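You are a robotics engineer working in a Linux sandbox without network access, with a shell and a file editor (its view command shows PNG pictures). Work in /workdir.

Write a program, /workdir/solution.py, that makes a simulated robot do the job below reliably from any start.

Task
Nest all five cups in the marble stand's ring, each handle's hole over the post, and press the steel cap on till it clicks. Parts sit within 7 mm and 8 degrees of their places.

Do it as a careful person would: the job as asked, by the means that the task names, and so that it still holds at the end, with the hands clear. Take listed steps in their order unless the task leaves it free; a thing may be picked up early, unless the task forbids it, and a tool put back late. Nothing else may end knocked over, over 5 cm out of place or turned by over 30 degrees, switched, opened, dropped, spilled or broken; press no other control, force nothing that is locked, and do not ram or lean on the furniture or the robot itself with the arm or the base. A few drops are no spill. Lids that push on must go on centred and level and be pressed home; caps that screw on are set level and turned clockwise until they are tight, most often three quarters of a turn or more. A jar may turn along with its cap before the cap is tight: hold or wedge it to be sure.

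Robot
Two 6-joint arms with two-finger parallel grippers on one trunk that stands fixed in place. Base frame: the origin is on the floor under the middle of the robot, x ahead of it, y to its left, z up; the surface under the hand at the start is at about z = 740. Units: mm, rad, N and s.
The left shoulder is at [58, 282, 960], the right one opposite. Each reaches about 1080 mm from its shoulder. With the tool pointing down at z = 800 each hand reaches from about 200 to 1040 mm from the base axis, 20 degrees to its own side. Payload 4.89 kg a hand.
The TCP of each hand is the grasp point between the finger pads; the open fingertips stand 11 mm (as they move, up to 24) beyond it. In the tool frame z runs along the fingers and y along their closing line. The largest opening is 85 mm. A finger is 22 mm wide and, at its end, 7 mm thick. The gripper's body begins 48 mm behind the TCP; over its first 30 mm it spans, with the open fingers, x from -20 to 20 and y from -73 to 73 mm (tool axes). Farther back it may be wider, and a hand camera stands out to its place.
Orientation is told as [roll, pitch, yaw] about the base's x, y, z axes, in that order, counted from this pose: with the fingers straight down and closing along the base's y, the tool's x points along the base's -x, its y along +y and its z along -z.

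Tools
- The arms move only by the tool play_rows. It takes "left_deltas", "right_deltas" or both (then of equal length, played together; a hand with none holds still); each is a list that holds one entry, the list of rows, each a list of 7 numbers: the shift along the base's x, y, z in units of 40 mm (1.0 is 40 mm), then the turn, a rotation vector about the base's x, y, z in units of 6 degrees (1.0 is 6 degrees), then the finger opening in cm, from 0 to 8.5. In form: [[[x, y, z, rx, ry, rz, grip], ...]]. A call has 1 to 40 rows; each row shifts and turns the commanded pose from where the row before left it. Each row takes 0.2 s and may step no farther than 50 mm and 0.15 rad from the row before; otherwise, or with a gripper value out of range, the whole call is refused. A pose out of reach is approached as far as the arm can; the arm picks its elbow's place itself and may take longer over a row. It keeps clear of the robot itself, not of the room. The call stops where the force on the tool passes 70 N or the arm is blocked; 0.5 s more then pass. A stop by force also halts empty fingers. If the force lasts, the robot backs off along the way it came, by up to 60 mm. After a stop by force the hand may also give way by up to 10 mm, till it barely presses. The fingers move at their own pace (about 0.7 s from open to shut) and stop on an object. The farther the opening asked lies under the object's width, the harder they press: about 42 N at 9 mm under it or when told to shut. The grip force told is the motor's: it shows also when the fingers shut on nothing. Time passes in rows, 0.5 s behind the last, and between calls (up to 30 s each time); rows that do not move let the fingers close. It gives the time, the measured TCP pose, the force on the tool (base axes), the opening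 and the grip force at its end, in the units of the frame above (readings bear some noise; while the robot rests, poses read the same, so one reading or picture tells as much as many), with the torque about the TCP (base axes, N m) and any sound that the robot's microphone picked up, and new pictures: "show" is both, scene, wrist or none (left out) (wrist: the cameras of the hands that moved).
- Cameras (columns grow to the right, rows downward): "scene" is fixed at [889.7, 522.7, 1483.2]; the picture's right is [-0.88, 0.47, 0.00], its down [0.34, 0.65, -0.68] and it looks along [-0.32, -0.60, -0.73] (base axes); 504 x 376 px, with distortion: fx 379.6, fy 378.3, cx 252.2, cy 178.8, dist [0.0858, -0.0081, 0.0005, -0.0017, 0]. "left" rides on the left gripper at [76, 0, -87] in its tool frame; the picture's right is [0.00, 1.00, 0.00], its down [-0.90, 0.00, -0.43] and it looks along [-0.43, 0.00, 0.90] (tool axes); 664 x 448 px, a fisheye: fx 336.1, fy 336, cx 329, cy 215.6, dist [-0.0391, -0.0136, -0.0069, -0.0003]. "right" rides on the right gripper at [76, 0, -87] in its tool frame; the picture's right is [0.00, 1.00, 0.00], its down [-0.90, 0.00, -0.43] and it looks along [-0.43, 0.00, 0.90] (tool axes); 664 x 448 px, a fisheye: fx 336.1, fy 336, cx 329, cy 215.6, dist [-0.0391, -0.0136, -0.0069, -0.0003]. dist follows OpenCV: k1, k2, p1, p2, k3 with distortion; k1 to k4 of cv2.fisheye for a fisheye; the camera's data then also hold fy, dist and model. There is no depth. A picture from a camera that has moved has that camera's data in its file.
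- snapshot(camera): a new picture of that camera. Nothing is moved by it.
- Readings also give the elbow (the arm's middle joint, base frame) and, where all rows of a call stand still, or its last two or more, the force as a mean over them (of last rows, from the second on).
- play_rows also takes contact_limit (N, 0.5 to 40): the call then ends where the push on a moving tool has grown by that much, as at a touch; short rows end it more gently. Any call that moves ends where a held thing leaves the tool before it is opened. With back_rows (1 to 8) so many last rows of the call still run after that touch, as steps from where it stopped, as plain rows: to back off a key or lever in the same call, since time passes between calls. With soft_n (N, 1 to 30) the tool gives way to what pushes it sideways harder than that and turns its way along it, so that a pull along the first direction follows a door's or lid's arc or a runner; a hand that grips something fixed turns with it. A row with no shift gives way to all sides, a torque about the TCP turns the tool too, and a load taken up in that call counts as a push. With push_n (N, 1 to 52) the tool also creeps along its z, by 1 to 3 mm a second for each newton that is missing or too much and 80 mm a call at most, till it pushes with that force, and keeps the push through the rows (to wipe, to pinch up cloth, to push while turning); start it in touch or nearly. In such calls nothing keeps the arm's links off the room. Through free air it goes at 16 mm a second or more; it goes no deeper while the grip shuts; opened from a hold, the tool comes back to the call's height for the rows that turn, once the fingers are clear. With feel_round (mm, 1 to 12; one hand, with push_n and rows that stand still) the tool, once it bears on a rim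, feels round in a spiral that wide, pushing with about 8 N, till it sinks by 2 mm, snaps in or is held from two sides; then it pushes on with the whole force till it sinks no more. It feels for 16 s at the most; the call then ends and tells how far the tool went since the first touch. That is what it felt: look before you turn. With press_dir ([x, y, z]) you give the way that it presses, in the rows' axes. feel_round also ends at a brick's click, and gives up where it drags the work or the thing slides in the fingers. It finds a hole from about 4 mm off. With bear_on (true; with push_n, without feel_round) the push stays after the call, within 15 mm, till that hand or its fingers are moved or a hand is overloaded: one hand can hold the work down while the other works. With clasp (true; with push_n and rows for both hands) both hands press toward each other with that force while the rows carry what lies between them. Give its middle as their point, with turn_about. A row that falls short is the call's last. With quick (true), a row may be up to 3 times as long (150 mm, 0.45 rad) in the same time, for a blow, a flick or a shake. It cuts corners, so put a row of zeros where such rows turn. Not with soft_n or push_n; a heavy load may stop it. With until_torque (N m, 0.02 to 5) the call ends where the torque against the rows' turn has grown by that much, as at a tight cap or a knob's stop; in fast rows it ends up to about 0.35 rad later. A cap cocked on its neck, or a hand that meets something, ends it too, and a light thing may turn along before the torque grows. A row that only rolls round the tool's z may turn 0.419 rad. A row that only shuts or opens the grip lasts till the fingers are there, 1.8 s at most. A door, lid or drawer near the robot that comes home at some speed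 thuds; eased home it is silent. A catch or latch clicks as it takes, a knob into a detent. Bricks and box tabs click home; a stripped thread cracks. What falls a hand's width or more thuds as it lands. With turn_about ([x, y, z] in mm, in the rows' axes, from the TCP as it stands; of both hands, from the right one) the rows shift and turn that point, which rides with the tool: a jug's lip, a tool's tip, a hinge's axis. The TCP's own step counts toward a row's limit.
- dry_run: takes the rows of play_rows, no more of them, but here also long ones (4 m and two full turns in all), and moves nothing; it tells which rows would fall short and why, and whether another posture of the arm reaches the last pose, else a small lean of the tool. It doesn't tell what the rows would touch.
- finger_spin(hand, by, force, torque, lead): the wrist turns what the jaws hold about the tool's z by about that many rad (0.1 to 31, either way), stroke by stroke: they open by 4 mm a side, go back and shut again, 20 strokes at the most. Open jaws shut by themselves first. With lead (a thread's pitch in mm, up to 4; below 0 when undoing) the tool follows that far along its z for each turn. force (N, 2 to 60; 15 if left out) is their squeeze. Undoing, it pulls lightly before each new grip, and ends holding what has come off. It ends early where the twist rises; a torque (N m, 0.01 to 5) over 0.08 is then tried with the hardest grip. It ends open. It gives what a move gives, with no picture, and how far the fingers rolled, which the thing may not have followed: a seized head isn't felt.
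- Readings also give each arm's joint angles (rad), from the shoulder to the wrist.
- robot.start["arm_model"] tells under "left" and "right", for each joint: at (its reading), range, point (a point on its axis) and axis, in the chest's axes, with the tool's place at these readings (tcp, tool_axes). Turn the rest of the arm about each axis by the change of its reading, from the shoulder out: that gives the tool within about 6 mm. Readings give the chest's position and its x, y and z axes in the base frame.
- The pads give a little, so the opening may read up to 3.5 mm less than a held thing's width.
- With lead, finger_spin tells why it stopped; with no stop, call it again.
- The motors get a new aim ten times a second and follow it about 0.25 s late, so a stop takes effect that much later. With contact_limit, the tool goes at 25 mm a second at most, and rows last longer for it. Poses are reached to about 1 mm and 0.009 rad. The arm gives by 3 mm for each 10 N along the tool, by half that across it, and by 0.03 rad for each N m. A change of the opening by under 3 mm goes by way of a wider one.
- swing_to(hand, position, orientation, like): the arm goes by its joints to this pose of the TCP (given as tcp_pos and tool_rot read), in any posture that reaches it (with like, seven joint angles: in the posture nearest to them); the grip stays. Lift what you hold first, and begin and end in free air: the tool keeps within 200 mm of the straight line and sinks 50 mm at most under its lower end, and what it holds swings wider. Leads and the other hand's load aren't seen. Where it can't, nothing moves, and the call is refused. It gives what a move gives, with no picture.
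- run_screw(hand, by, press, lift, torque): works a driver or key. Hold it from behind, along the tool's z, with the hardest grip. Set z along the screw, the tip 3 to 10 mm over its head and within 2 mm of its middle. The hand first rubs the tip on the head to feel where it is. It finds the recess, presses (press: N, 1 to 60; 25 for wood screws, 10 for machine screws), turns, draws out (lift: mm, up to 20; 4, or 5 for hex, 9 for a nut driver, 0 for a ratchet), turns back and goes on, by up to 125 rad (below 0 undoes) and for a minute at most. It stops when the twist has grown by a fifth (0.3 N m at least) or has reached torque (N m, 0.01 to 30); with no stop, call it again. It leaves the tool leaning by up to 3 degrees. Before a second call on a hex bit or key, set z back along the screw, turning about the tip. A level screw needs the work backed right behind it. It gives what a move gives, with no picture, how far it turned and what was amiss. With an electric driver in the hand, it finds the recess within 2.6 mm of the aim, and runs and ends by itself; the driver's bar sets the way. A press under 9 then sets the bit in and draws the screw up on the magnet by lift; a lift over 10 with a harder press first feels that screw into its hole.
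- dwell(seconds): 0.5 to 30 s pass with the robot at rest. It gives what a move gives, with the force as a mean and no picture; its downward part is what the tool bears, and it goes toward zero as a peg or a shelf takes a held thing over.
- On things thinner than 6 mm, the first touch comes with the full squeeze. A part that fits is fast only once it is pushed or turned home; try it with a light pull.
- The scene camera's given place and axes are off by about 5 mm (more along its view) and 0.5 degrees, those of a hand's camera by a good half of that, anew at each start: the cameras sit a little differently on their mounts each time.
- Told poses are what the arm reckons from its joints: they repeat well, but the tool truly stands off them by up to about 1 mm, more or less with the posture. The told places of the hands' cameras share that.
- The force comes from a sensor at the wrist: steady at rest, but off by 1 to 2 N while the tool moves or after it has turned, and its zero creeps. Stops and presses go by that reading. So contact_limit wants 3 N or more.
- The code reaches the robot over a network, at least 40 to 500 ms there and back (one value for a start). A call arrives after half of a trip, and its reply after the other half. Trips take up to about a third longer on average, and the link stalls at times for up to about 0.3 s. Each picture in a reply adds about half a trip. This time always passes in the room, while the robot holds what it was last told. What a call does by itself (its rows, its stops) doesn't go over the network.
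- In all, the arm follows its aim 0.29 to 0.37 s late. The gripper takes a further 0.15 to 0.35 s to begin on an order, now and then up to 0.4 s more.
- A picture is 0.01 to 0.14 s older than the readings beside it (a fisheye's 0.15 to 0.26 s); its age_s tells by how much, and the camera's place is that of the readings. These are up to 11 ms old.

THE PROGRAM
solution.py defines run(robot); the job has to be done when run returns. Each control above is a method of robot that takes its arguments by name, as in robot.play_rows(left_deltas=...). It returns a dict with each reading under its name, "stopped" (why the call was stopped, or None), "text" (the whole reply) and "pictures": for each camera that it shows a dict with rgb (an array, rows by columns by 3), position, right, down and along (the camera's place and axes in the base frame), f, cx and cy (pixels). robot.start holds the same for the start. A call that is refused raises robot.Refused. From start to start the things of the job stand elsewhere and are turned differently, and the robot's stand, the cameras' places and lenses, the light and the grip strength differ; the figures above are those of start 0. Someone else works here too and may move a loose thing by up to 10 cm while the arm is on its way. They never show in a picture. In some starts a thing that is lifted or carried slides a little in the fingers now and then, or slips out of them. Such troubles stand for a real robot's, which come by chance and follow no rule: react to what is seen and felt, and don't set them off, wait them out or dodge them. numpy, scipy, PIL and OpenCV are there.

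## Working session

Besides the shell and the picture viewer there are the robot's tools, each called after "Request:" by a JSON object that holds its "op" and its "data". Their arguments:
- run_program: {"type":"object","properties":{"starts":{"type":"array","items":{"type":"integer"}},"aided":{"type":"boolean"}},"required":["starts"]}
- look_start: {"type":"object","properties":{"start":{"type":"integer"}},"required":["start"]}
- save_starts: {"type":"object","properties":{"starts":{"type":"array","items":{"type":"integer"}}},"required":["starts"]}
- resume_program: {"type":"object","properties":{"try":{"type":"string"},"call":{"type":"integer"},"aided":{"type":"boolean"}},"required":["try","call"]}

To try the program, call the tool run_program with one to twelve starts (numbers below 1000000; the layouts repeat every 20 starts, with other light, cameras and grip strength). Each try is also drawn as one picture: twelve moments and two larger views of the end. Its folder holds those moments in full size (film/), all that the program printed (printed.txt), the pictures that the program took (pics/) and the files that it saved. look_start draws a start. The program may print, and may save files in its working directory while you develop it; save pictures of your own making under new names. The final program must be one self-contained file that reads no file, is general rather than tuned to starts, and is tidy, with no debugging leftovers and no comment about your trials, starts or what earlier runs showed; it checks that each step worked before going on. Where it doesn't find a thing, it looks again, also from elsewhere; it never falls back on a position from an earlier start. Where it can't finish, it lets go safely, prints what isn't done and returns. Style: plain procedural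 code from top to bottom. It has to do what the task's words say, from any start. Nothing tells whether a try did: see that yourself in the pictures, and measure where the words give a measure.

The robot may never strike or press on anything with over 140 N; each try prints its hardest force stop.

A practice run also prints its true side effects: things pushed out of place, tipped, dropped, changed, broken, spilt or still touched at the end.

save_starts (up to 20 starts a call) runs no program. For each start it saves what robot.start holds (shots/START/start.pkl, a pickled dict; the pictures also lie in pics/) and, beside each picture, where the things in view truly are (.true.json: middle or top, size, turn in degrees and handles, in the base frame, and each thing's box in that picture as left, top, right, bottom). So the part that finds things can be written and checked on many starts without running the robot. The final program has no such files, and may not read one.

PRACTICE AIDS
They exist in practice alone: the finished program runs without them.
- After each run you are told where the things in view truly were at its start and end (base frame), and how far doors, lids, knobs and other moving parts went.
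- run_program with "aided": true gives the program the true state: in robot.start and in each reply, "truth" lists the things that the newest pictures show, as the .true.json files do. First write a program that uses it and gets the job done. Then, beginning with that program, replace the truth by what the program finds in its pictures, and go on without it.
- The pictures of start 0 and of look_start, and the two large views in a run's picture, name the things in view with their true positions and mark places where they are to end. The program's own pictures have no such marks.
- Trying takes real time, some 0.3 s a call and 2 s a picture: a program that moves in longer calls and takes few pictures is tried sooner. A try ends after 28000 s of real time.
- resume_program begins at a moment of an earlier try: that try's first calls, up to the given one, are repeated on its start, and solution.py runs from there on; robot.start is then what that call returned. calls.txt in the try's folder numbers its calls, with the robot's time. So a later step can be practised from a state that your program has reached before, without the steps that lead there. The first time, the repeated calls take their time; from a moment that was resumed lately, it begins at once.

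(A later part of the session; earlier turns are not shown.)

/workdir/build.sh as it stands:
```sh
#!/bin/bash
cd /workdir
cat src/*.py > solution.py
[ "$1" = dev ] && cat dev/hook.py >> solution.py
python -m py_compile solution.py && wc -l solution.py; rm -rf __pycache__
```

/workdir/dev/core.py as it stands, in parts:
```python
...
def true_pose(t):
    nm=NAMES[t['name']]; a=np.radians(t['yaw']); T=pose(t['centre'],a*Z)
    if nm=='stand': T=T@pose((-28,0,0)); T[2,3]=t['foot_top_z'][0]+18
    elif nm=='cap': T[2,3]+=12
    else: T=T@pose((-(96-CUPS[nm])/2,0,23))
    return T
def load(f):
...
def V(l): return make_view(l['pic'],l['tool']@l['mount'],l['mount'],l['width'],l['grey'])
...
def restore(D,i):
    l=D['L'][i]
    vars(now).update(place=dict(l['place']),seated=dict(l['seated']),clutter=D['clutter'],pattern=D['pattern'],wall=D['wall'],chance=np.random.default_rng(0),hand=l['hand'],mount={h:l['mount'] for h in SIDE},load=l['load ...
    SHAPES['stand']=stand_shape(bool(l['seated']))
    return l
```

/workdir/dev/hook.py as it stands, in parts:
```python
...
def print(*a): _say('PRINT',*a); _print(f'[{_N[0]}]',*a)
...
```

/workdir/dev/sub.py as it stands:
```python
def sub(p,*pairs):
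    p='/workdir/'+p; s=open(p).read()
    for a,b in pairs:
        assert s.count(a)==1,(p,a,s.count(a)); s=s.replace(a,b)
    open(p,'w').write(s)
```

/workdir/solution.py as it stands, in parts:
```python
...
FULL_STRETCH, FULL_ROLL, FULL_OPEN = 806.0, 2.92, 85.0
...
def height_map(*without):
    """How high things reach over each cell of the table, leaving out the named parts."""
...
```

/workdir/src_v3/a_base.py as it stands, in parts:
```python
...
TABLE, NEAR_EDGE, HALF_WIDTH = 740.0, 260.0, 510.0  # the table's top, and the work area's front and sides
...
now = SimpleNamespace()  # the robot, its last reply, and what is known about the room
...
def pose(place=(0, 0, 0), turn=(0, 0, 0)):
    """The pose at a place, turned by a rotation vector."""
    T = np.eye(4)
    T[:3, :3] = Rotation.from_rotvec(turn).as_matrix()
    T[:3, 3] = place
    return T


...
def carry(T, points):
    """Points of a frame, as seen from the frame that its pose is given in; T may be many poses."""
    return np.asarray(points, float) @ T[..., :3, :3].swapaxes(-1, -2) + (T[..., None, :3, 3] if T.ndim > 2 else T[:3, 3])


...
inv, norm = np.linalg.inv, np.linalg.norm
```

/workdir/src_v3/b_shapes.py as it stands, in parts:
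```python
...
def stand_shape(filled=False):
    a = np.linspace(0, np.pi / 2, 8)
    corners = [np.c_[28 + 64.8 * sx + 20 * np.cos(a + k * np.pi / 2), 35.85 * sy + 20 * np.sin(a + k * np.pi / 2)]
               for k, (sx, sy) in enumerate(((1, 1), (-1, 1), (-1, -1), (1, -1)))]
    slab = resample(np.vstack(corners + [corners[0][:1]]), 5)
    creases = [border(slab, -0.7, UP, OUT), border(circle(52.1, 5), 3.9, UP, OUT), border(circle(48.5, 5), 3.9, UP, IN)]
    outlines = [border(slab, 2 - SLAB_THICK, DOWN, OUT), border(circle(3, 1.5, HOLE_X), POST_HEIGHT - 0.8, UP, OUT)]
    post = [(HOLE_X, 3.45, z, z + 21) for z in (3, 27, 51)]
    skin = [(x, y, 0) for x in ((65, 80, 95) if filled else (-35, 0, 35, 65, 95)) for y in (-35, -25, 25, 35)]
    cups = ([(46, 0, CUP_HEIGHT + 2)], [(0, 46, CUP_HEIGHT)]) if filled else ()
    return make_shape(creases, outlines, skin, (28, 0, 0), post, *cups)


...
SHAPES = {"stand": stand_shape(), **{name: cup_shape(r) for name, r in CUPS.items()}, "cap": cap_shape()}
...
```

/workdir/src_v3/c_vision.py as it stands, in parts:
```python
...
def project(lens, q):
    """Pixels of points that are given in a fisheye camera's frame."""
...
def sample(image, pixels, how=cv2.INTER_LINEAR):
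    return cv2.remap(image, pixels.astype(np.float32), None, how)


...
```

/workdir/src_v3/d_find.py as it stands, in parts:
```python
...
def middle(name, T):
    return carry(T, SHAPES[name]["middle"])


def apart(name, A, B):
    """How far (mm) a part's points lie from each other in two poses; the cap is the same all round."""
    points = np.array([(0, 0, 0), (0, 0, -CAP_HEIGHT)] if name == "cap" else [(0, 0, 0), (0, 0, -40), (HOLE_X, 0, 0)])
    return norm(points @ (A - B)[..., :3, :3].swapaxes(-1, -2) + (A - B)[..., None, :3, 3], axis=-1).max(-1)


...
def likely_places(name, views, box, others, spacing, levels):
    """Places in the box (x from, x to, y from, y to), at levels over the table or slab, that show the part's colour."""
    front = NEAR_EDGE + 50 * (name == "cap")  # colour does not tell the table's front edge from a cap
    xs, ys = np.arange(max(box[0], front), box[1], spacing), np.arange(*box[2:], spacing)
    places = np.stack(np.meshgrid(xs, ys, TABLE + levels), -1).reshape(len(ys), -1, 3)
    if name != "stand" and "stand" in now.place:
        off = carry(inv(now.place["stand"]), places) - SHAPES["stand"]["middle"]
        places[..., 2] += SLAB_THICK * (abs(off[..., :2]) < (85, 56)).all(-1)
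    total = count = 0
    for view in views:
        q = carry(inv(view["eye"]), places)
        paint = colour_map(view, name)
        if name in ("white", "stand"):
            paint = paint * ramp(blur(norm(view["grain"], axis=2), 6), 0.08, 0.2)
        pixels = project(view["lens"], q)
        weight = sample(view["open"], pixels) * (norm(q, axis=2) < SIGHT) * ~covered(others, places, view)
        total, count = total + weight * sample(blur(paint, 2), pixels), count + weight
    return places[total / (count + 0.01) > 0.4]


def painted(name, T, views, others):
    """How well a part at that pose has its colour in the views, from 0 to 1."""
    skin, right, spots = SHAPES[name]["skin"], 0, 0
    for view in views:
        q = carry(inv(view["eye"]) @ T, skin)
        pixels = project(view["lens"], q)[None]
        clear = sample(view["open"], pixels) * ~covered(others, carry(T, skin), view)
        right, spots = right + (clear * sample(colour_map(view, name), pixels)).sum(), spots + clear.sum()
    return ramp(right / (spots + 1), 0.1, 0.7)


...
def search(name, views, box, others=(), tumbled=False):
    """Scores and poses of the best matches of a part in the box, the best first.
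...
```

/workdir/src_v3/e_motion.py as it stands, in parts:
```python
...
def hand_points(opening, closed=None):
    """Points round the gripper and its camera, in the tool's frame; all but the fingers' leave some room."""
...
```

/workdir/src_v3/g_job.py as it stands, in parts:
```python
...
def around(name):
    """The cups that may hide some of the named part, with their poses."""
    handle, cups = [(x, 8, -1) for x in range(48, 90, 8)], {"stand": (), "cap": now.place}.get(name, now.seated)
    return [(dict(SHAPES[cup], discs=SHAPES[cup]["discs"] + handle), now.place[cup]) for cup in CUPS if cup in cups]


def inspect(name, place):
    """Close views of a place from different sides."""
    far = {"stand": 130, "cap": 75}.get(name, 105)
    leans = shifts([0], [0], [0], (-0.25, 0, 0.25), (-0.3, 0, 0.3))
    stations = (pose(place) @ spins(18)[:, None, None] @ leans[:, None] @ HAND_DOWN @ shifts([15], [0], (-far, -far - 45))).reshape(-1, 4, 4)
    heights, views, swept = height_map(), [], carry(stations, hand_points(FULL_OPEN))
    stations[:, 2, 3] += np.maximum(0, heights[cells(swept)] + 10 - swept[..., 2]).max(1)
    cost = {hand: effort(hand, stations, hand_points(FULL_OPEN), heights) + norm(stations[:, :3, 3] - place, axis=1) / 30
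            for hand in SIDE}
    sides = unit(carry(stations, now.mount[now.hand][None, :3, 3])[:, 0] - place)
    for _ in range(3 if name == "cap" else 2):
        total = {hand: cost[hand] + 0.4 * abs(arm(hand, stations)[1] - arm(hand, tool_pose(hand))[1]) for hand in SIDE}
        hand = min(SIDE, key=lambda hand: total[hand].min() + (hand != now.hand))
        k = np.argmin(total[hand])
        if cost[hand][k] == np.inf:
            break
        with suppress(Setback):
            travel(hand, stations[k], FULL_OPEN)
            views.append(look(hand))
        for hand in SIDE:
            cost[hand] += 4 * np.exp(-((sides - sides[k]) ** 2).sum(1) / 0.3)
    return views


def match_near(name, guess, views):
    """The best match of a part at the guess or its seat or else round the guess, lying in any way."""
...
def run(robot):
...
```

View /workdir/pics/t60.png

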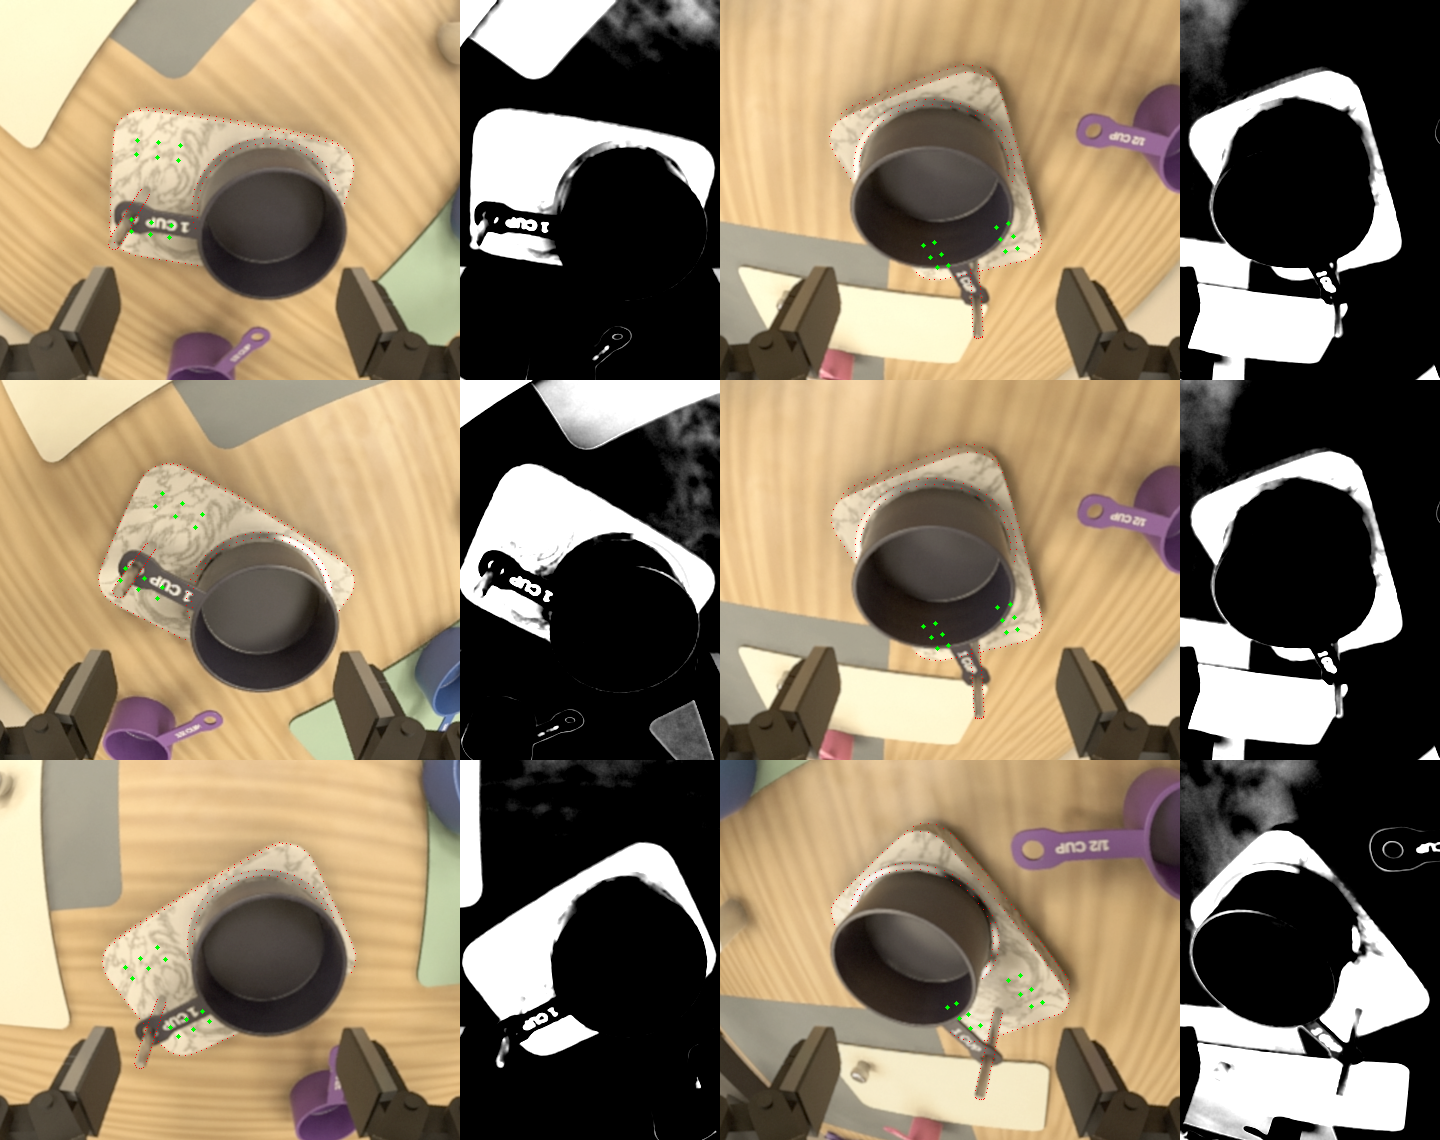

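```bash
cd /workdir && python - <<'EOF'
exec(open('dev/sub.py').read())
sub('src/b_shapes.py',('''    skin = [(x, y, 0) for x in ((65, 80, 95) if filled else (-35, 0, 35, 65, 95)) for y in (-35, -25, 25, 35)]
''','''    skin = [(x, y, 0) for x in (-42, 0, 42, 65, 85, 100) for y in (-42, -25, 25, 42) if not filled or np.hypot(x, y) > 55]
'''))
sub('src/d_find.py',('''    if name != "stand" and "stand" in now.place:
        off =''','''    if name == "stand" and now.seated:  # the cups hide its middle
        return places.reshape(-1, 3)
    if name != "stand" and "stand" in now.place:
        off ='''),
('''    skin, right, spots = SHAPES[name]["skin"], 0, 0
''','''    skin, right, spots = SHAPES[name]["skin"], 0, 0
    others = [(SHAPES[name], T)] if name == "stand" else others
'''))
EOF
cat > dev/t61.py <<'EOF'
exec(open('/workdir/dev/core.py').read())
import re
from multiprocessing import Pool
def job(run):
    D=pickle.load(open(run+'/log.pkl','rb')); out=[]
    restore(D,0); now.place={}; vs=[V(l) for l in D['L'][:8]]; tr=D['L'][7]['truth']
    o=[]
    for n in SHAPES:
        if n=='cap': continue
        f=search(n,vs,(260,1060,-510,510),around(n)); now.place[n]=f[0][1]
        far=[s for s,T in f if norm(middle(n,T)-middle(n,f[0][1]))>40]
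        o.append(f"{n} {f[0][0]:.2f}/{far[0] if far else 0:.2f}")
    out.append(run[-3:]+' '+' '.join(o))
    for line in open(run+'/log.txt'):
        m=re.search(r'match stand \[([\d, ]+)\] ([\d.]+) .*ERR \[([-\d., ]+)\]',line)
        if not m: continue
        ids=eval('['+m[1]+']'); l=restore(D,ids[-1]); vs=[V(D['L'][i]) for i in ids]; t=time.time()
        if norm(eval('['+m[3]+']'))>20: continue
        g=pose((50,-60,0))@true_pose(l['truth']['stand'])@pose(turn=.3*Z); s,T=match_near('stand',g,vs)
        out.append(f"    {ids} n{len(now.seated)} old {m[2]} new {s:.2f} err {apart('stand',T,true_pose(l['truth']['stand'])):.1f} {time.time()-t:.0f}s")
    if run.endswith('92'):
        for a in (36,50):
            l=restore(D,a+7); t=time.time(); f=search('stand',[V(x) for x in D['L'][a:a+8]],(260,1060,-510,510))
            out.append(f"    survey {a} "+' '.join(f"{s:.2f}/{apart('stand',T,true_pose(l['truth']['stand'])):.0f}" for s,T in f[:6])+f' {time.time()-t:.0f}s')
    return out
if __name__=='__main__':
    with Pool(2) as P:
        for r in P.imap(job,sorted(glob.glob('/workdir/runs/017_*'))): print('\n'.join(r),flush=True)
EOF
time python dev/t61.py
```

```text
101 stand 0.57/0.29 black 0.67/0.00 blue 0.64/0.00 purple 0.64/0.00 pink 0.65/0.21 white 0.72/0.41
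    [8, 9] n0 old 0.58 new 0.58 err 1.1 3s
    [10, 11] n0 old 0.57 new 0.57 err 1.0 3s
102 stand 0.59/0.27 black 0.70/0.31 blue 0.71/0.00 purple 0.70/0.00 pink 0.67/0.00 white 0.56/0.48
    [8, 9] n0 old 0.59 new 0.59 err 0.5 3s
103 stand 0.54/0.00 black 0.68/0.00 blue 0.62/0.00 purple 0.68/0.21 pink 0.57/0.00 white 0.79/0.51
    [8, 9] n0 old 0.57 new 0.57 err 0.7 2s
106 stand 0.62/0.27 black 0.63/0.29 blue 0.63/0.00 purple 0.61/0.00 pink 0.55/0.22 white 0.71/0.51
    [8, 9] n0 old 0.61 new 0.61 err 0.9 2s
117 stand 0.60/0.30 black 0.71/0.00 blue 0.65/0.00 purple 0.66/0.00 pink 0.72/0.25 white 0.68/0.49
    [8, 9] n0 old 0.68 new 0.68 err 1.0 2s
t90 stand 0.54/0.26 black 0.55/0.00 blue 0.72/0.00 purple 0.72/0.00 pink 0.65/0.00 white 0.57/0.42
    [8, 9] n0 old 0.57 new 0.57 err 1.1 2s
    [52, 53] n3 old 0.56 new 0.56 err 0.7 3s
t91 stand 0.63/0.42 black 0.71/0.19 blue 0.72/0.00 purple 0.67/0.28 pink 0.57/0.00 white 0.68/0.44
    [8, 9] n0 old 0.67 new 0.67 err 0.3 2s
    [22, 23] n0 old 0.67 new 0.67 err 0.9 2s
t92 stand 0.56/0.22 black 0.57/0.00 blue 0.68/0.00 purple 0.60/0.00 pink 0.74/0.00 white 0.66/0.47
    [8, 9] n0 old 0.59 new 0.59 err 1.3 2s
    [10, 11] n0 old 0.64 new 0.64 err 0.7 2s
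    [34, 35] n1 old 0.37 new 0.53 err 0.6 3s
    [48, 49] n1 old 0.33 new 0.48 err 1.1 3s
    [62, 63] n1 old 0.52 new 0.52 err 0.6 3s
    survey 36 0.48/1 0.25/650 0.24/381 0.23/624 0.23/351 0.21/390 25s
    survey 50 0.51/2 0.28/378 0.27/387 0.27/375 0.23/403 0.22/398 27s
real	4m11.358s
user	6m43.333s
sys	0m25.576s
```

```bash
cd /workdir && grep -n -E "follow stand|call |NEST|PUT|PRESS|misfit" runs/017_start106/log.txt | cut -c1-175 | sed -n 6,70p
```

```text
28:[94 t300]    call left [454.0, 6.4, 819.1] F [-0.3, -0.2, 0.6] w 14.0 {'contact_limit': 4} ['stopped in row 20 (left hand): the force on the tool changed by as muc']
30:[95 t306]  misfit black [0.5 0.5 0.5]
32:[103 t326]  follow stand [24, 25] True [0.43, 0.43] [433.7, 63.4, 758.2] h-70.5 t0.1 ERR [-0.0, -0.9, -0.2] truth h-71.0 t0
33:[103 t326]  misfit black [ 0.4  0.7 -0.6]
35:[109 t343]  misfit blue [231.3 257.4 -17.5]
36:[109 t343]  misfit blue [231.3 257.4 -17.5]
37:[109 t343]  misfit blue [231.3 257.4 -17.5]
41:[117 t364] NEST
43:[120 t370]  follow stand [30] True [0.62, 0.64] [433.6, 63.3, 757.6] h-70.5 t0.1 ERR [-0.1, -1.1, -0.9] truth h-71.0 t0
47:[130 t386]    call left [453.7, 6.6, 827.6] F [-0.1, -0.3, 0.7] w 14.0 {'contact_limit': 4} ['stopped in row 18 (left hand): the force on the tool changed by as muc']
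49:[131 t392]  misfit blue [0.4 0.9 5.2]
51:[139 t411]  follow stand [34, 35] True [0.61, 0.54] [433.4, 63.6, 758.5] h-70.6 t0.0 ERR [-0.3, -0.8, -0.0] truth h-71.0 t0
52:[139 t411]  misfit blue [ 0.9  1.6 -0.7]
54:[145 t428]  misfit purple [399.3 295.  -22. ]
55:[145 t428]  misfit purple [399.3 295.  -22. ]
56:[145 t428]  misfit purple [399.3 295.  -22. ]
60:[153 t450] NEST
62:[156 t461]  follow stand [40] True [0.63, 0.65] [433.7, 62.9, 757.7] h-70.5 t0.1 ERR [0.0, -1.5, -0.8] truth h-71.0 t0
66:[167 t479]    call left [454.3, 5.2, 831.5] F [0.1, 0.2, 0.6] w 14.0 {'contact_limit': 4} ['stopped in row 15 (left hand): the force on the tool changed by as muc']
68:[168 t484]  misfit purple [0.9 1.2 5.5]
70:[176 t504]  follow stand [44, 45] True [0.58, 0.55] [433.5, 63.6, 758.4] h-70.6 t0.1 ERR [-0.3, -0.8, -0.1] truth h-71.0 t0
71:[176 t504]  misfit purple [ 0.7  1.4 -0.2]
73:[184 t535]  misfit pink [300.8 300.5 -31. ]
74:[184 t535]  misfit pink [300.8 300.5 -31. ]
75:[184 t535]  misfit pink [300.8 300.5 -31. ]
79:[192 t556] NEST
81:[195 t566]  follow stand [50] True [0.37, 0.67] [434.5, 63.7, 757.3] h-70.7 t0.1 ERR [0.7, -0.8, -1.2] truth h-71.0 t0
84:[202 t577]    call right [454.9, 6.6, 834.9] F [-0.1, -0.3, 0.3] w 14.0 {'contact_limit': 4} ['stopped in row 13 (right hand): the force on the tool changed by as mu']
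86:[203 t582]  misfit pink [0.7 0.5 4.5]
88:[211 t603]  follow stand [54, 55] True [0.52, 0.53] [434.4, 64.2, 758.4] h-70.8 t0.1 ERR [0.7, -0.3, -0.2] truth h-71.0 t0
89:[211 t603]  misfit pink [ 1.6  1.7 -0.8]
91:[219 t630]  misfit white [352.  199.7 -32.3]
92:[219 t630]  misfit white [352.  199.7 -32.3]
93:[219 t630]  misfit white [352.  199.7 -32.3]
97:[228 t660] NEST
99:[232 t675]  follow stand [60] True [0.31, 0.59] [434.1, 62.8, 757.9] h-70.5 t0.1 ERR [0.4, -1.7, -0.6] truth h-71.0 t0
102:[242 t692]    call left [452.3, 11.4, 850.2] F [0.2, 0.7, -0.1] w 14.0 {'contact_limit': 4} ['stopped in row 6 (left hand): the force on the tool changed by as much']
104:[243 t695]  misfit white [ 0.1  0.4 16.9]
108:[254 t713]    call left [452.3, 11.8, 840.6] F [0.1, -0.2, -0.2] w 14.0 {'contact_limit': 4} ['stopped in row 9 (left hand): the force on the tool changed by as much']
110:[255 t717]  misfit white [0.4 0.6 7.7]
112:[263 t736]  follow stand [67, 68] True [0.49, 0.49] [433.6, 63.5, 758.6] h-70.5 t0.2 ERR [-0.0, -0.9, 0.1] truth h-71.0 t0
113:[263 t736]  misfit white [1.2 1.4 0.2]
115:[276 t780]  misfit cap [286.  285.8 -82.9]
119:[284 t806] PUT_CAP_ON
121:[287 t815]  follow stand [74] True [0.54, 0.57] [434.5, 64.0, 758.0] h-70.7 t0.2 ERR [0.8, -0.5, -0.6] truth h-71.0 t0
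123:[293 t823]    call right [463.4, -18.3, 864.1] F [0.2, 0.7, -0.4] w 23.6 {'contact_limit': 4} ['stopped in row 7 (right hand): the force on the tool changed by as muc']
124:[294 t826]    call right [460.2, -20.5, 856.2] F [0.3, 0.3, 1.7] w 23.6 {'push_n': 10, 'feel_round': 3, 'press_dir': [0, 0, -1]} ['stopped in row 4 (right hand): it sank a
126:[295 t836]  misfit cap [4.  3.9 2.4]
127:[297 t841] PRESS_CAP
128:[300 t845]    call right [460.2, -19.3, 871.8] F [0.1, 0.2, 1.1] w 0.0 {'contact_limit': 4} ['stopped in row 11 (right hand): the force on the tool changed by as mu']
129:[301 t848]    call right [460.0, -19.2, 870.8] F [-2.3, -1.9, 14.9] w 0.0 {'push_n': 15, 'press_dir': [0, 0, -1]} ['heard: snap']
130:[302 t852]  misfit cap [3.9 3.9 0.1]
```

View /workdir/runs/017_start92/film.png

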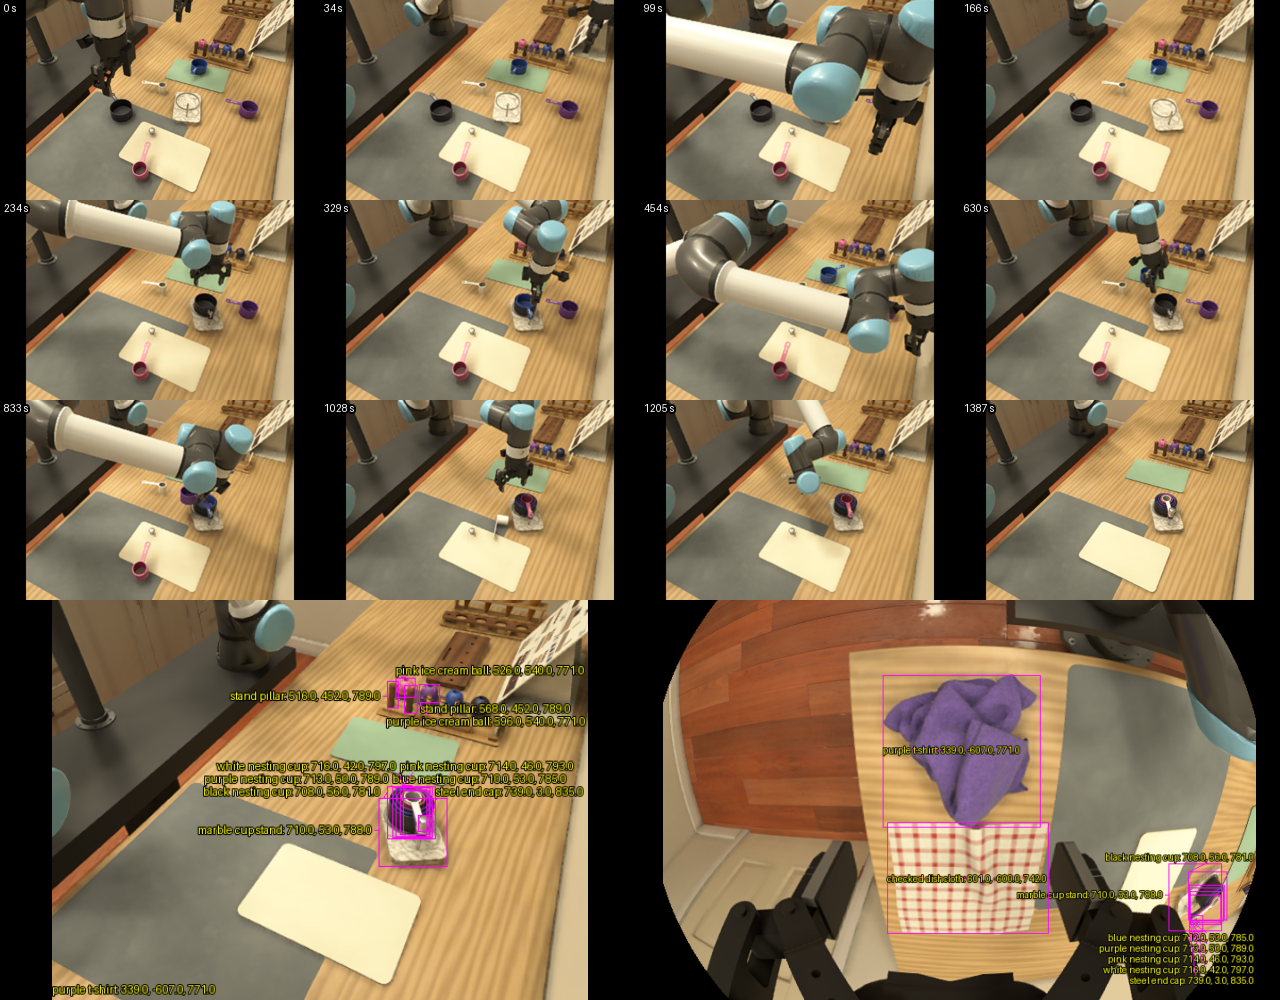

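```bash
cd /workdir && cat > dev/t62.py <<'EOF'
exec(open('/workdir/dev/core.py').read())
ims=[]
for run in [r[:-8] for r in sorted(glob.glob('/workdir/runs/017_*/log.pkl'))]:
    D=pickle.load(open(run+'/log.pkl','rb')); v=V(D['L'][2])
    xs,ys=np.arange(860,1180,1.),np.arange(-500,100,2.)
    g=np.dstack([*np.meshgrid(xs,ys),np.full((len(ys),len(xs)),TABLE)])
    im=sample(np.ascontiguousarray(v['lens']['rgb'][:,:,::-1]),project(v['lens'],carry(inv(v['eye']),g)))
    for x in (900,1000,1100): im[::4,x-860]=(0,255,0)
    cv2.putText(im,run[-3:],(5,20),0,.6,(0,0,255),2); ims.append(im)
    fr=[(carry(l['tool'],hand_points(85))[:,0].max().round(),i) for i,l in enumerate(D['L'])]
    print(run[-3:],'wall',round(D['wall']),sorted(fr)[-5:])
cv2.imwrite('pics/t62.png',np.vstack([np.hstack(ims[i:i+4]) for i in range(0,8,4)]))
EOF
python dev/t62.py
```

```text
101 wall 955 [(np.float64(942.0), 15), (np.float64(943.0), 34), (np.float64(943.0), 35), (np.float64(944.0), 33), (np.float64(947.0), 14)]
102 wall 1026 [(np.float64(966.0), 21), (np.float64(973.0), 32), (np.float64(981.0), 22), (np.float64(989.0), 33), (np.float64(991.0), 23)]
103 wall 900 [(np.float64(861.0), 22), (np.float64(862.0), 23), (np.float64(871.0), 20), (np.float64(910.0), 3), (np.float64(910.0), 7)]
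106 wall 900 [(np.float64(814.0), 46), (np.float64(817.0), 11), (np.float64(818.0), 15), (np.float64(910.0), 3), (np.float64(910.0), 7)]
117 wall 900 [(np.float64(859.0), 42), (np.float64(862.0), 46), (np.float64(875.0), 24), (np.float64(909.0), 3), (np.float64(910.0), 7)]
t90 wall 923 [(np.float64(910.0), 3), (np.float64(910.0), 32), (np.float64(911.0), 7), (np.float64(917.0), 13), (np.float64(918.0), 12)]
t91 wall 923 [(np.float64(901.0), 62), (np.float64(910.0), 3), (np.float64(912.0), 7), (np.float64(921.0), 56), (np.float64(927.0), 57)]
t92 wall 942 [(np.float64(997.0), 46), (np.float64(997.0), 60), (np.float64(998.0), 47), (np.float64(999.0), 44), (np.float64(999.0), 45)]
```

View /workdir/pics/t62.png

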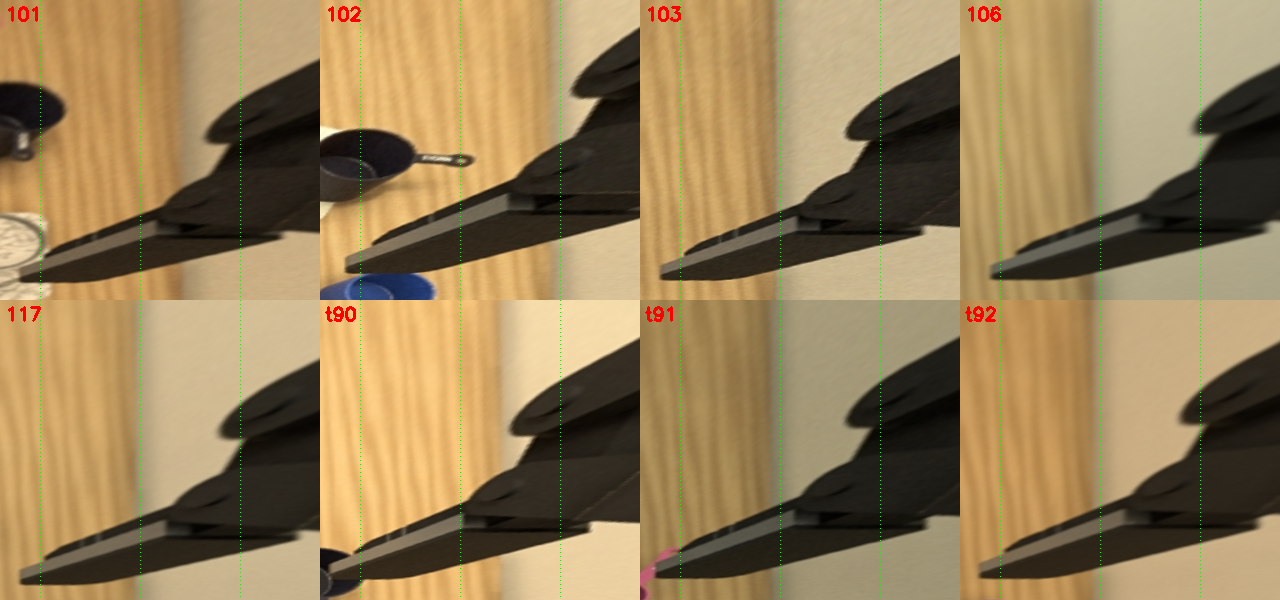

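```bash
cd /workdir && python - <<'EOF'
exec(open('dev/sub.py').read())
sub('src/g_job.py',('''    heights, views, swept = height_map(), [], carry(stations, hand_points(FULL_OPEN))
    stations[:, 2, 3] +=''','''    stations[:, 0, 3] -= np.maximum(0, carry(stations, hand_points(FULL_OPEN))[..., 0].max(1) - now.wall - 20)
    heights, views, swept = height_map(), [], carry(stations, hand_points(FULL_OPEN))
    stations[:, 2, 3] +='''))
EOF
./build.sh; python -m pyflakes solution.py 2>/dev/null; grep -n -i -E "open\(|pickle|debug|truth|start [0-9]" solution.py; awk 'length>135' solution.py | wc -l; md5sum solution.py
```

```text
1234 solution.py
5
cbf228541838a7e4697055eebfd35da4  solution.py
```

Request:
{"op": "run_program", "data": {"starts": [204,205,207,208,209,213,216,219]}}

```text
start 204: the program ran to its end; ended at 884 s after 356 calls; force stops 0; side effects: none; picture: runs/018_start204/film.png
truly, at the start (base frame, mm): marble cup stand middle [717.0, -2.0, 788.0], turned -74.0 degrees; black nesting cup middle [824.0, -222.0, 768.0], turned 19.0 degrees; blue nesting cup middle [883.0, 81.0, 763.0], turned 1.0 degrees; purple nesting cup middle [534.0, 280.0, 768.0], turned 76.0 degrees; pink nesting cup middle [529.0, 3.0, 763.0], turned 164.0 degrees; white nesting cup middle [604.0, 252.0, 768.0], turned -99.0 degrees; steel end cap middle [667.0, -276.0, 757.0], turned 163.0 degrees; green drying mat middle [637.0, 223.0, 742.0], turned -98.0 degrees; stand pillar middle [566.0, 402.0, 789.0], turned -90.0 degrees; stand pillar middle [618.0, 402.0, 789.0], turned -90.0 degrees; wafer roll middle [666.0, 402.0, 783.0], turned -90.0 degrees; cream drying mat middle [725.0, -231.0, 742.0], turned -89.0 degrees; wafer roll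 middle [702.0, 402.0, 783.0], turned -90.0 degrees; wafer roll middle [738.0, 402.0, 783.0], turned -90.0 degrees; wafer roll middle [774.0, 402.0, 783.0], turned -90.0 degrees; pink ice cream ball middle [576.0, 490.0, 771.0], turned -20.0 degrees
truly, at the end (base frame, mm): marble cup stand middle [717.0, -2.0, 788.0], turned -74.0 degrees; black nesting cup middle [716.0, 0.0, 781.0], turned -75.0 degrees; blue nesting cup middle [717.0, -2.0, 785.0], turned -75.0 degrees; purple nesting cup middle [717.0, -6.0, 789.0], turned -74.0 degrees; pink nesting cup middle [719.0, -10.0, 793.0], turned -73.0 degrees; white nesting cup middle [720.0, -14.0, 797.0], turned -73.0 degrees; steel end cap middle [733.0, -58.0, 835.0], turned 33.0 degrees; purple t-shirt middle [389.0, -657.0, 771.0], its own corners (two of the hem, then the upper outer ends) [[333.0, -736.0, 742.0], [311.0, -562.0, 745.0], [380.0, -591.0, 741.0], [389.0, -679.0, 741.0]], the middle of its top edge [406.0, -583.0, 746.0], 19% lying open; pink ice cream ball middle [576.0, 490.0, 771.0], turned -20.0 degrees; stand pillar middle [566.0, 402.0, 789.0], turned -90.0 degrees
black: it slipped out of the fingers
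purple: it slipped out of the fingers
white: it slipped out of the fingers
white: it slipped out of the fingers
The five cups are nested and the cap has clicked home.

start 205: the program ran to its end; ended at 699 s after 284 calls; force stops 0; side effects: none; picture: runs/018_start205/film.png
truly, at the start (base frame, mm): marble cup stand middle [844.0, 19.0, 788.0], turned 1.0 degrees; black nesting cup middle [523.0, -23.0, 763.0], turned -40.0 degrees; blue nesting cup middle [661.0, 257.0, 768.0], turned -89.0 degrees; purple nesting cup middle [861.0, 153.0, 764.0], turned -11.0 degrees; pink nesting cup middle [723.0, -208.0, 768.0], turned -27.0 degrees; white nesting cup middle [505.0, 285.0, 763.0], turned 41.0 degrees; steel end cap middle [529.0, 110.0, 752.0], turned 41.0 degrees; stand pillar middle [566.0, 452.0, 789.0], turned -90.0 degrees; stand pillar middle [618.0, 452.0, 789.0], turned -90.0 degrees; green drying mat middle [669.0, 255.0, 742.0], turned -83.0 degrees; wafer roll middle [666.0, 452.0, 783.0], turned -90.0 degrees; wafer roll middle [702.0, 452.0, 783.0], turned -90.0 degrees; cream drying mat middle [727.0, -151.0, 742.0], turned -88.0 degrees; wafer roll middle [738.0, 452.0, 783.0], turned -90.0 degrees; pink ice cream ball middle [576.0, 540.0, 771.0], turned -20.0 degrees; wafer roll middle [774.0, 452.0, 783.0], turned -90.0 degrees
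truly, at the end (base frame, mm): marble cup stand middle [785.0, 30.0, 788.0], turned 0.0 degrees; black nesting cup middle [783.0, 29.0, 781.0], turned 0.0 degrees; blue nesting cup middle [786.0, 29.0, 785.0], turned 0.0 degrees; purple nesting cup middle [789.0, 29.0, 789.0], turned 1.0 degrees; pink nesting cup middle [794.0, 29.0, 793.0], turned 0.0 degrees; white nesting cup middle [798.0, 29.0, 797.0], turned 1.0 degrees; steel end cap middle [843.0, 29.0, 835.0], turned 166.0 degrees; purple t-shirt middle [389.0, -607.0, 771.0], its own corners (two of the hem, then the upper outer ends) [[333.0, -686.0, 742.0], [311.0, -512.0, 745.0], [380.0, -541.0, 741.0], [389.0, -629.0, 741.0]], the middle of its top edge [406.0, -533.0, 746.0], 19% lying open
purple: it slipped out of the fingers
The five cups are nested and the cap has clicked home.

start 207: the program ran to its end; ended at 783 s after 313 calls; force stops 0; side effects: none; picture: runs/018_start207/film.png
truly, at the start (base frame, mm): marble cup stand middle [857.0, 28.0, 788.0], turned -99.0 degrees; black nesting cup middle [884.0, -175.0, 764.0], turned 9.0 degrees; blue nesting cup middle [667.0, 256.0, 768.0], turned 89.0 degrees; purple nesting cup middle [891.0, 229.0, 763.0], turned -107.0 degrees; pink nesting cup middle [675.0, -313.0, 768.0], turned -127.0 degrees; white nesting cup middle [574.0, 133.0, 768.0], turned -105.0 degrees; steel end cap middle [431.0, -262.0, 752.0], turned -92.0 degrees; stand pillar middle [618.0, 402.0, 789.0], turned -90.0 degrees; green drying mat middle [686.0, 243.0, 742.0], turned -88.0 degrees; wafer roll middle [666.0, 402.0, 783.0], turned -90.0 degrees; stand pillar middle [566.0, 402.0, 789.0], turned -90.0 degrees; wafer roll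 middle [702.0, 402.0, 783.0], turned -90.0 degrees; wafer roll middle [738.0, 402.0, 783.0], turned -90.0 degrees; wafer roll middle [774.0, 402.0, 783.0], turned -90.0 degrees; topping board middle [701.0, 450.0, 755.0], turned -90.0 degrees; purple ice cream ball middle [646.0, 490.0, 771.0], turned 120.0 degrees
truly, at the end (base frame, mm): marble cup stand middle [857.0, 28.0, 788.0], turned -99.0 degrees; black nesting cup middle [858.0, 30.0, 781.0], turned -99.0 degrees; blue nesting cup middle [857.0, 28.0, 785.0], turned -99.0 degrees; purple nesting cup middle [857.0, 25.0, 789.0], turned -100.0 degrees; pink nesting cup middle [856.0, 20.0, 793.0], turned -100.0 degrees; white nesting cup middle [856.0, 15.0, 797.0], turned -101.0 degrees; steel end cap middle [847.0, -30.0, 836.0], turned -114.0 degrees; purple t-shirt middle [389.0, -657.0, 771.0], its own corners (two of the hem, then the upper outer ends) [[333.0, -736.0, 742.0], [311.0, -562.0, 745.0], [380.0, -591.0, 741.0], [389.0, -679.0, 741.0]], the middle of its top edge [406.0, -583.0, 746.0], 19% lying open; pink ice cream ball middle [576.0, 490.0, 771.0], turned -20.0 degrees; stand pillar middle [566.0, 402.0, 789.0], turned -90.0 degrees
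blue: it has moved
purple: it slipped out of the fingers
The five cups are nested and the cap has clicked home.

start 208: the program ran to its end; ended at 946 s after 348 calls; force stops 0; side effects: none; picture: runs/018_start208/film.png
truly, at the start (base frame, mm): marble cup stand middle [838.0, 87.0, 788.0], turned 168.0 degrees; black nesting cup middle [441.0, 2.0, 763.0], turned -126.0 degrees; blue nesting cup middle [769.0, 343.0, 768.0], turned -90.0 degrees; purple nesting cup middle [890.0, 355.0, 768.0], turned 101.0 degrees; pink nesting cup middle [643.0, 131.0, 763.0], turned -65.0 degrees; white nesting cup middle [556.0, 317.0, 763.0], turned -38.0 degrees; steel end cap middle [825.0, -184.0, 757.0], turned -62.0 degrees; stand pillar middle [616.0, 502.0, 789.0], turned -90.0 degrees; cream drying mat middle [723.0, -176.0, 742.0], turned -114.0 degrees; stand pillar middle [668.0, 502.0, 789.0], turned -90.0 degrees; wafer roll middle [716.0, 502.0, 783.0], turned -90.0 degrees; wafer roll middle [752.0, 502.0, 783.0], turned -90.0 degrees; pink ice cream ball middle [626.0, 590.0, 771.0], turned -20.0 degrees; green drying mat middle [777.0, 342.0, 742.0], turned -84.0 degrees; wafer roll middle [788.0, 502.0, 783.0], turned -90.0 degrees; purple ice cream ball middle [696.0, 590.0, 771.0], turned 120.0 degrees
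truly, at the end (base frame, mm): marble cup stand middle [838.0, 87.0, 788.0], turned 168.0 degrees; black nesting cup middle [841.0, 87.0, 781.0], turned 168.0 degrees; blue nesting cup middle [838.0, 88.0, 785.0], turned 168.0 degrees; purple nesting cup middle [834.0, 88.0, 789.0], turned 168.0 degrees; pink nesting cup middle [830.0, 88.0, 793.0], turned 168.0 degrees; white nesting cup middle [826.0, 90.0, 797.0], turned 168.0 degrees; steel end cap middle [781.0, 99.0, 835.0], turned -65.0 degrees; purple t-shirt middle [439.0, -557.0, 771.0], its own corners (two of the hem, then the upper outer ends) [[383.0, -636.0, 742.0], [361.0, -462.0, 745.0], [430.0, -491.0, 741.0], [439.0, -579.0, 741.0]], the middle of its top edge [456.0, -483.0, 746.0], 19% lying open; stand pillar middle [616.0, 502.0, 789.0], turned -90.0 degrees; pink ice cream ball middle [626.0, 590.0, 771.0], turned -20.0 degrees
black: it slipped out of the fingers
purple: it slipped out of the fingers
The five cups are nested and the cap has clicked home.

start 209: the program ran to its end; ended at 618 s after 253 calls; force stops 0; side effects: none; picture: runs/018_start209/film.png
truly, at the start (base frame, mm): marble cup stand middle [676.0, 5.0, 788.0], turned -90.0 degrees; black nesting cup middle [840.0, -273.0, 765.0], turned -15.0 degrees; blue nesting cup middle [685.0, 233.0, 768.0], turned -94.0 degrees; purple nesting cup middle [823.0, 111.0, 763.0], turned -105.0 degrees; pink nesting cup middle [516.0, -346.0, 763.0], turned -38.0 degrees; white nesting cup middle [477.0, 152.0, 763.0], turned -60.0 degrees; steel end cap middle [566.0, -111.0, 752.0], turned -13.0 degrees; cream drying mat middle [658.0, -259.0, 742.0], turned -89.0 degrees; stand pillar middle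 [566.0, 402.0, 789.0], turned -90.0 degrees; stand pillar middle [618.0, 402.0, 789.0], turned -90.0 degrees; wafer roll middle [666.0, 402.0, 783.0], turned -90.0 degrees; green drying mat middle [693.0, 231.0, 742.0], turned -88.0 degrees; wafer roll middle [702.0, 402.0, 783.0], turned -90.0 degrees; wafer roll middle [738.0, 402.0, 783.0], turned -90.0 degrees; pink ice cream ball middle [576.0, 490.0, 771.0], turned -20.0 degrees; purple ice cream ball middle [646.0, 490.0, 771.0], turned 120.0 degrees
truly, at the end (base frame, mm): marble cup stand middle [676.0, 5.0, 788.0], turned -90.0 degrees; black nesting cup middle [676.0, 8.0, 781.0], turned -91.0 degrees; blue nesting cup middle [677.0, 4.0, 785.0], turned -90.0 degrees; purple nesting cup middle [679.0, 1.0, 789.0], turned -92.0 degrees; pink nesting cup middle [677.0, -3.0, 793.0], turned -92.0 degrees; white nesting cup middle [676.0, -7.0, 797.0], turned -91.0 degrees; steel end cap middle [676.0, -53.0, 835.0], turned -45.0 degrees; purple t-shirt middle [389.0, -657.0, 771.0], its own corners (two of the hem, then the upper outer ends) [[333.0, -736.0, 742.0], [312.0, -562.0, 745.0], [380.0, -591.0, 741.0], [389.0, -678.0, 741.0]], the middle of its top edge [407.0, -582.0, 746.0], 19% lying open; stand pillar middle [566.0, 402.0, 789.0], turned -90.0 degrees
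The five cups are nested and the cap has clicked home.

start 213: the program ran to its end; ended at 711 s after 268 calls; force stops 0; side effects: none; picture: runs/018_start213/film.png
truly, at the start (base frame, mm): marble cup stand middle [655.0, 76.0, 788.0], turned 19.0 degrees; black nesting cup middle [804.0, -177.0, 768.0], turned 168.0 degrees; blue nesting cup middle [834.0, 85.0, 763.0], turned -83.0 degrees; purple nesting cup middle [925.0, 315.0, 764.0], turned -38.0 degrees; pink nesting cup middle [557.0, -158.0, 768.0], turned -99.0 degrees; white nesting cup middle [533.0, 281.0, 759.0], turned -179.0 degrees; steel end cap middle [475.0, 66.0, 752.0], turned -69.0 degrees; green drying mat middle [734.0, 324.0, 742.0], turned -86.0 degrees; stand pillar middle [618.0, 502.0, 789.0], turned -90.0 degrees; wafer roll middle [666.0, 502.0, 783.0], turned -90.0 degrees; stand pillar middle [566.0, 502.0, 789.0], turned -90.0 degrees; wafer roll middle [702.0, 502.0, 783.0], turned -90.0 degrees; cream drying mat middle [691.0, -141.0, 742.0], turned -87.0 degrees; wafer roll middle [738.0, 502.0, 783.0], turned -90.0 degrees; wafer roll middle [774.0, 502.0, 783.0], turned -90.0 degrees; topping board middle [701.0, 550.0, 755.0], turned -90.0 degrees
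truly, at the end (base frame, mm): marble cup stand middle [655.0, 76.0, 788.0], turned 19.0 degrees; black nesting cup middle [653.0, 75.0, 781.0], turned 18.0 degrees; blue nesting cup middle [657.0, 75.0, 785.0], turned 18.0 degrees; purple nesting cup middle [659.0, 79.0, 789.0], turned 18.0 degrees; pink nesting cup middle [663.0, 78.0, 793.0], turned 18.0 degrees; white nesting cup middle [667.0, 79.0, 797.0], turned 19.0 degrees; steel end cap middle [710.0, 94.0, 835.0], turned 70.0 degrees; purple t-shirt middle [389.0, -557.0, 771.0], its own corners (two of the hem, then the upper outer ends) [[333.0, -636.0, 742.0], [311.0, -462.0, 745.0], [380.0, -491.0, 741.0], [389.0, -579.0, 741.0]], the middle of its top edge [406.0, -483.0, 746.0], 19% lying open; stand pillar middle [566.0, 502.0, 789.0], turned -90.0 degrees; pink ice cream ball middle [576.0, 590.0, 771.0], turned -20.0 degrees; stand pillar middle [618.0, 502.0, 789.0], turned -90.0 degrees
The five cups are nested and the cap has clicked home.

start 216: the program ran to its end; ended at 672 s after 253 calls; force stops 0; side effects: none; picture: runs/018_start216/film.png
truly, at the start (base frame, mm): marble cup stand middle [840.0, -92.0, 788.0], turned 96.0 degrees; black nesting cup middle [563.0, -134.0, 763.0], turned -79.0 degrees; blue nesting cup middle [738.0, 130.0, 768.0], turned -93.0 degrees; purple nesting cup middle [849.0, 105.0, 768.0], turned 104.0 degrees; pink nesting cup middle [707.0, -143.0, 763.0], turned 66.0 degrees; white nesting cup middle [598.0, 39.0, 768.0], turned 172.0 degrees; steel end cap middle [568.0, -345.0, 752.0], turned 145.0 degrees; stand pillar middle [616.0, 302.0, 789.0], turned -90.0 degrees; stand pillar middle [668.0, 302.0, 789.0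], turned -90.0 degrees; wafer roll middle [716.0, 302.0, 783.0], turned -90.0 degrees; pink ice cream ball middle [626.0, 390.0, 771.0], turned -20.0 degrees; wafer roll middle [752.0, 302.0, 783.0], turned -90.0 degrees; green drying mat middle [746.0, 128.0, 742.0], turned -87.0 degrees; cream drying mat middle [734.0, -360.0, 742.0], turned -100.0 degrees; purple ice cream ball middle [696.0, 390.0, 771.0], turned 120.0 degrees; wafer roll middle [788.0, 302.0, 783.0], turned -90.0 degrees
truly, at the end (base frame, mm): marble cup stand middle [840.0, -92.0, 788.0], turned 96.0 degrees; black nesting cup middle [841.0, -94.0, 781.0], turned 97.0 degrees; blue nesting cup middle [840.0, -91.0, 785.0], turned 96.0 degrees; purple nesting cup middle [840.0, -87.0, 789.0], turned 96.0 degrees; pink nesting cup middle [839.0, -83.0, 793.0], turned 96.0 degrees; white nesting cup middle [839.0, -80.0, 797.0], turned 96.0 degrees; steel end cap middle [834.0, -34.0, 835.0], turned -83.0 degrees; purple t-shirt middle [439.0, -757.0, 771.0], its own corners (two of the hem, then the upper outer ends) [[383.0, -836.0, 742.0], [361.0, -662.0, 745.0], [430.0, -691.0, 741.0], [439.0, -779.0, 741.0]], the middle of its top edge [456.0, -683.0, 746.0], 19% lying open
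The five cups are nested and the cap has clicked home.

start 219: the program ran to its end; ended at 698 s after 278 calls; force stops 0; side effects: none; picture: runs/018_start219/film.png
truly, at the start (base frame, mm): marble cup stand middle [555.0, -10.0, 788.0], turned 177.0 degrees; black nesting cup middle [845.0, -213.0, 767.0], turned 112.0 degrees; blue nesting cup middle [810.0, -3.0, 763.0], turned 109.0 degrees; purple nesting cup middle [908.0, 157.0, 763.0], turned 38.0 degrees; pink nesting cup middle [487.0, -194.0, 762.0], turned -157.0 degrees; white nesting cup middle [564.0, 160.0, 768.0], turned -121.0 degrees; steel end cap middle [673.0, -255.0, 757.0], turned -46.0 degrees; cream drying mat middle [683.0, -230.0, 742.0], turned -102.0 degrees; green drying mat middle [693.0, 221.0, 742.0], turned -90.0 degrees; stand pillar middle [566.0, 402.0, 789.0], turned -90.0 degrees; stand pillar middle [618.0, 402.0, 789.0], turned -90.0 degrees; wafer roll middle [666.0, 402.0, 783.0], turned -90.0 degrees; wafer roll middle [702.0, 402.0, 783.0], turned -90.0 degrees; purple t-shirt middle [389.0, -657.0, 771.0], its own corners (two of the hem, then the upper outer ends) [[333.0, -736.0, 742.0], [311.0, -562.0, 745.0], [380.0, -591.0, 741.0], [389.0, -679.0, 741.0]], the middle of its top edge [406.0, -583.0, 746.0], 19% lying open; checked dishcloth middle [651.0, -650.0, 742.0], its own corners [[514.0, -521.0, 741.0], [512.0, -781.0, 741.0], [789.0, -786.0, 741.0], [785.0, -514.0, 741.0]], 97% lying open
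truly, at the end (base frame, mm): marble cup stand middle [555.0, -10.0, 788.0], turned 177.0 degrees; black nesting cup middle [556.0, -10.0, 781.0], turned 177.0 degrees; blue nesting cup middle [554.0, -10.0, 785.0], turned 176.0 degrees; purple nesting cup middle [550.0, -10.0, 789.0], turned 177.0 degrees; pink nesting cup middle [546.0, -11.0, 793.0], turned 177.0 degrees; white nesting cup middle [542.0, -11.0, 797.0], turned 176.0 degrees; steel end cap middle [497.0, -7.0, 835.0], turned 49.0 degrees; purple t-shirt middle [389.0, -657.0, 771.0], its own corners (two of the hem, then the upper outer ends) [[333.0, -736.0, 742.0], [311.0, -562.0, 745.0], [380.0, -591.0, 741.0], [389.0, -679.0, 741.0]], the middle of its top edge [406.0, -583.0, 746.0], 19% lying open; stand pillar middle [566.0, 402.0, 789.0], turned -90.0 degrees
blue: it slipped out of the fingers
The five cups are nested and the cap has clicked home.
```

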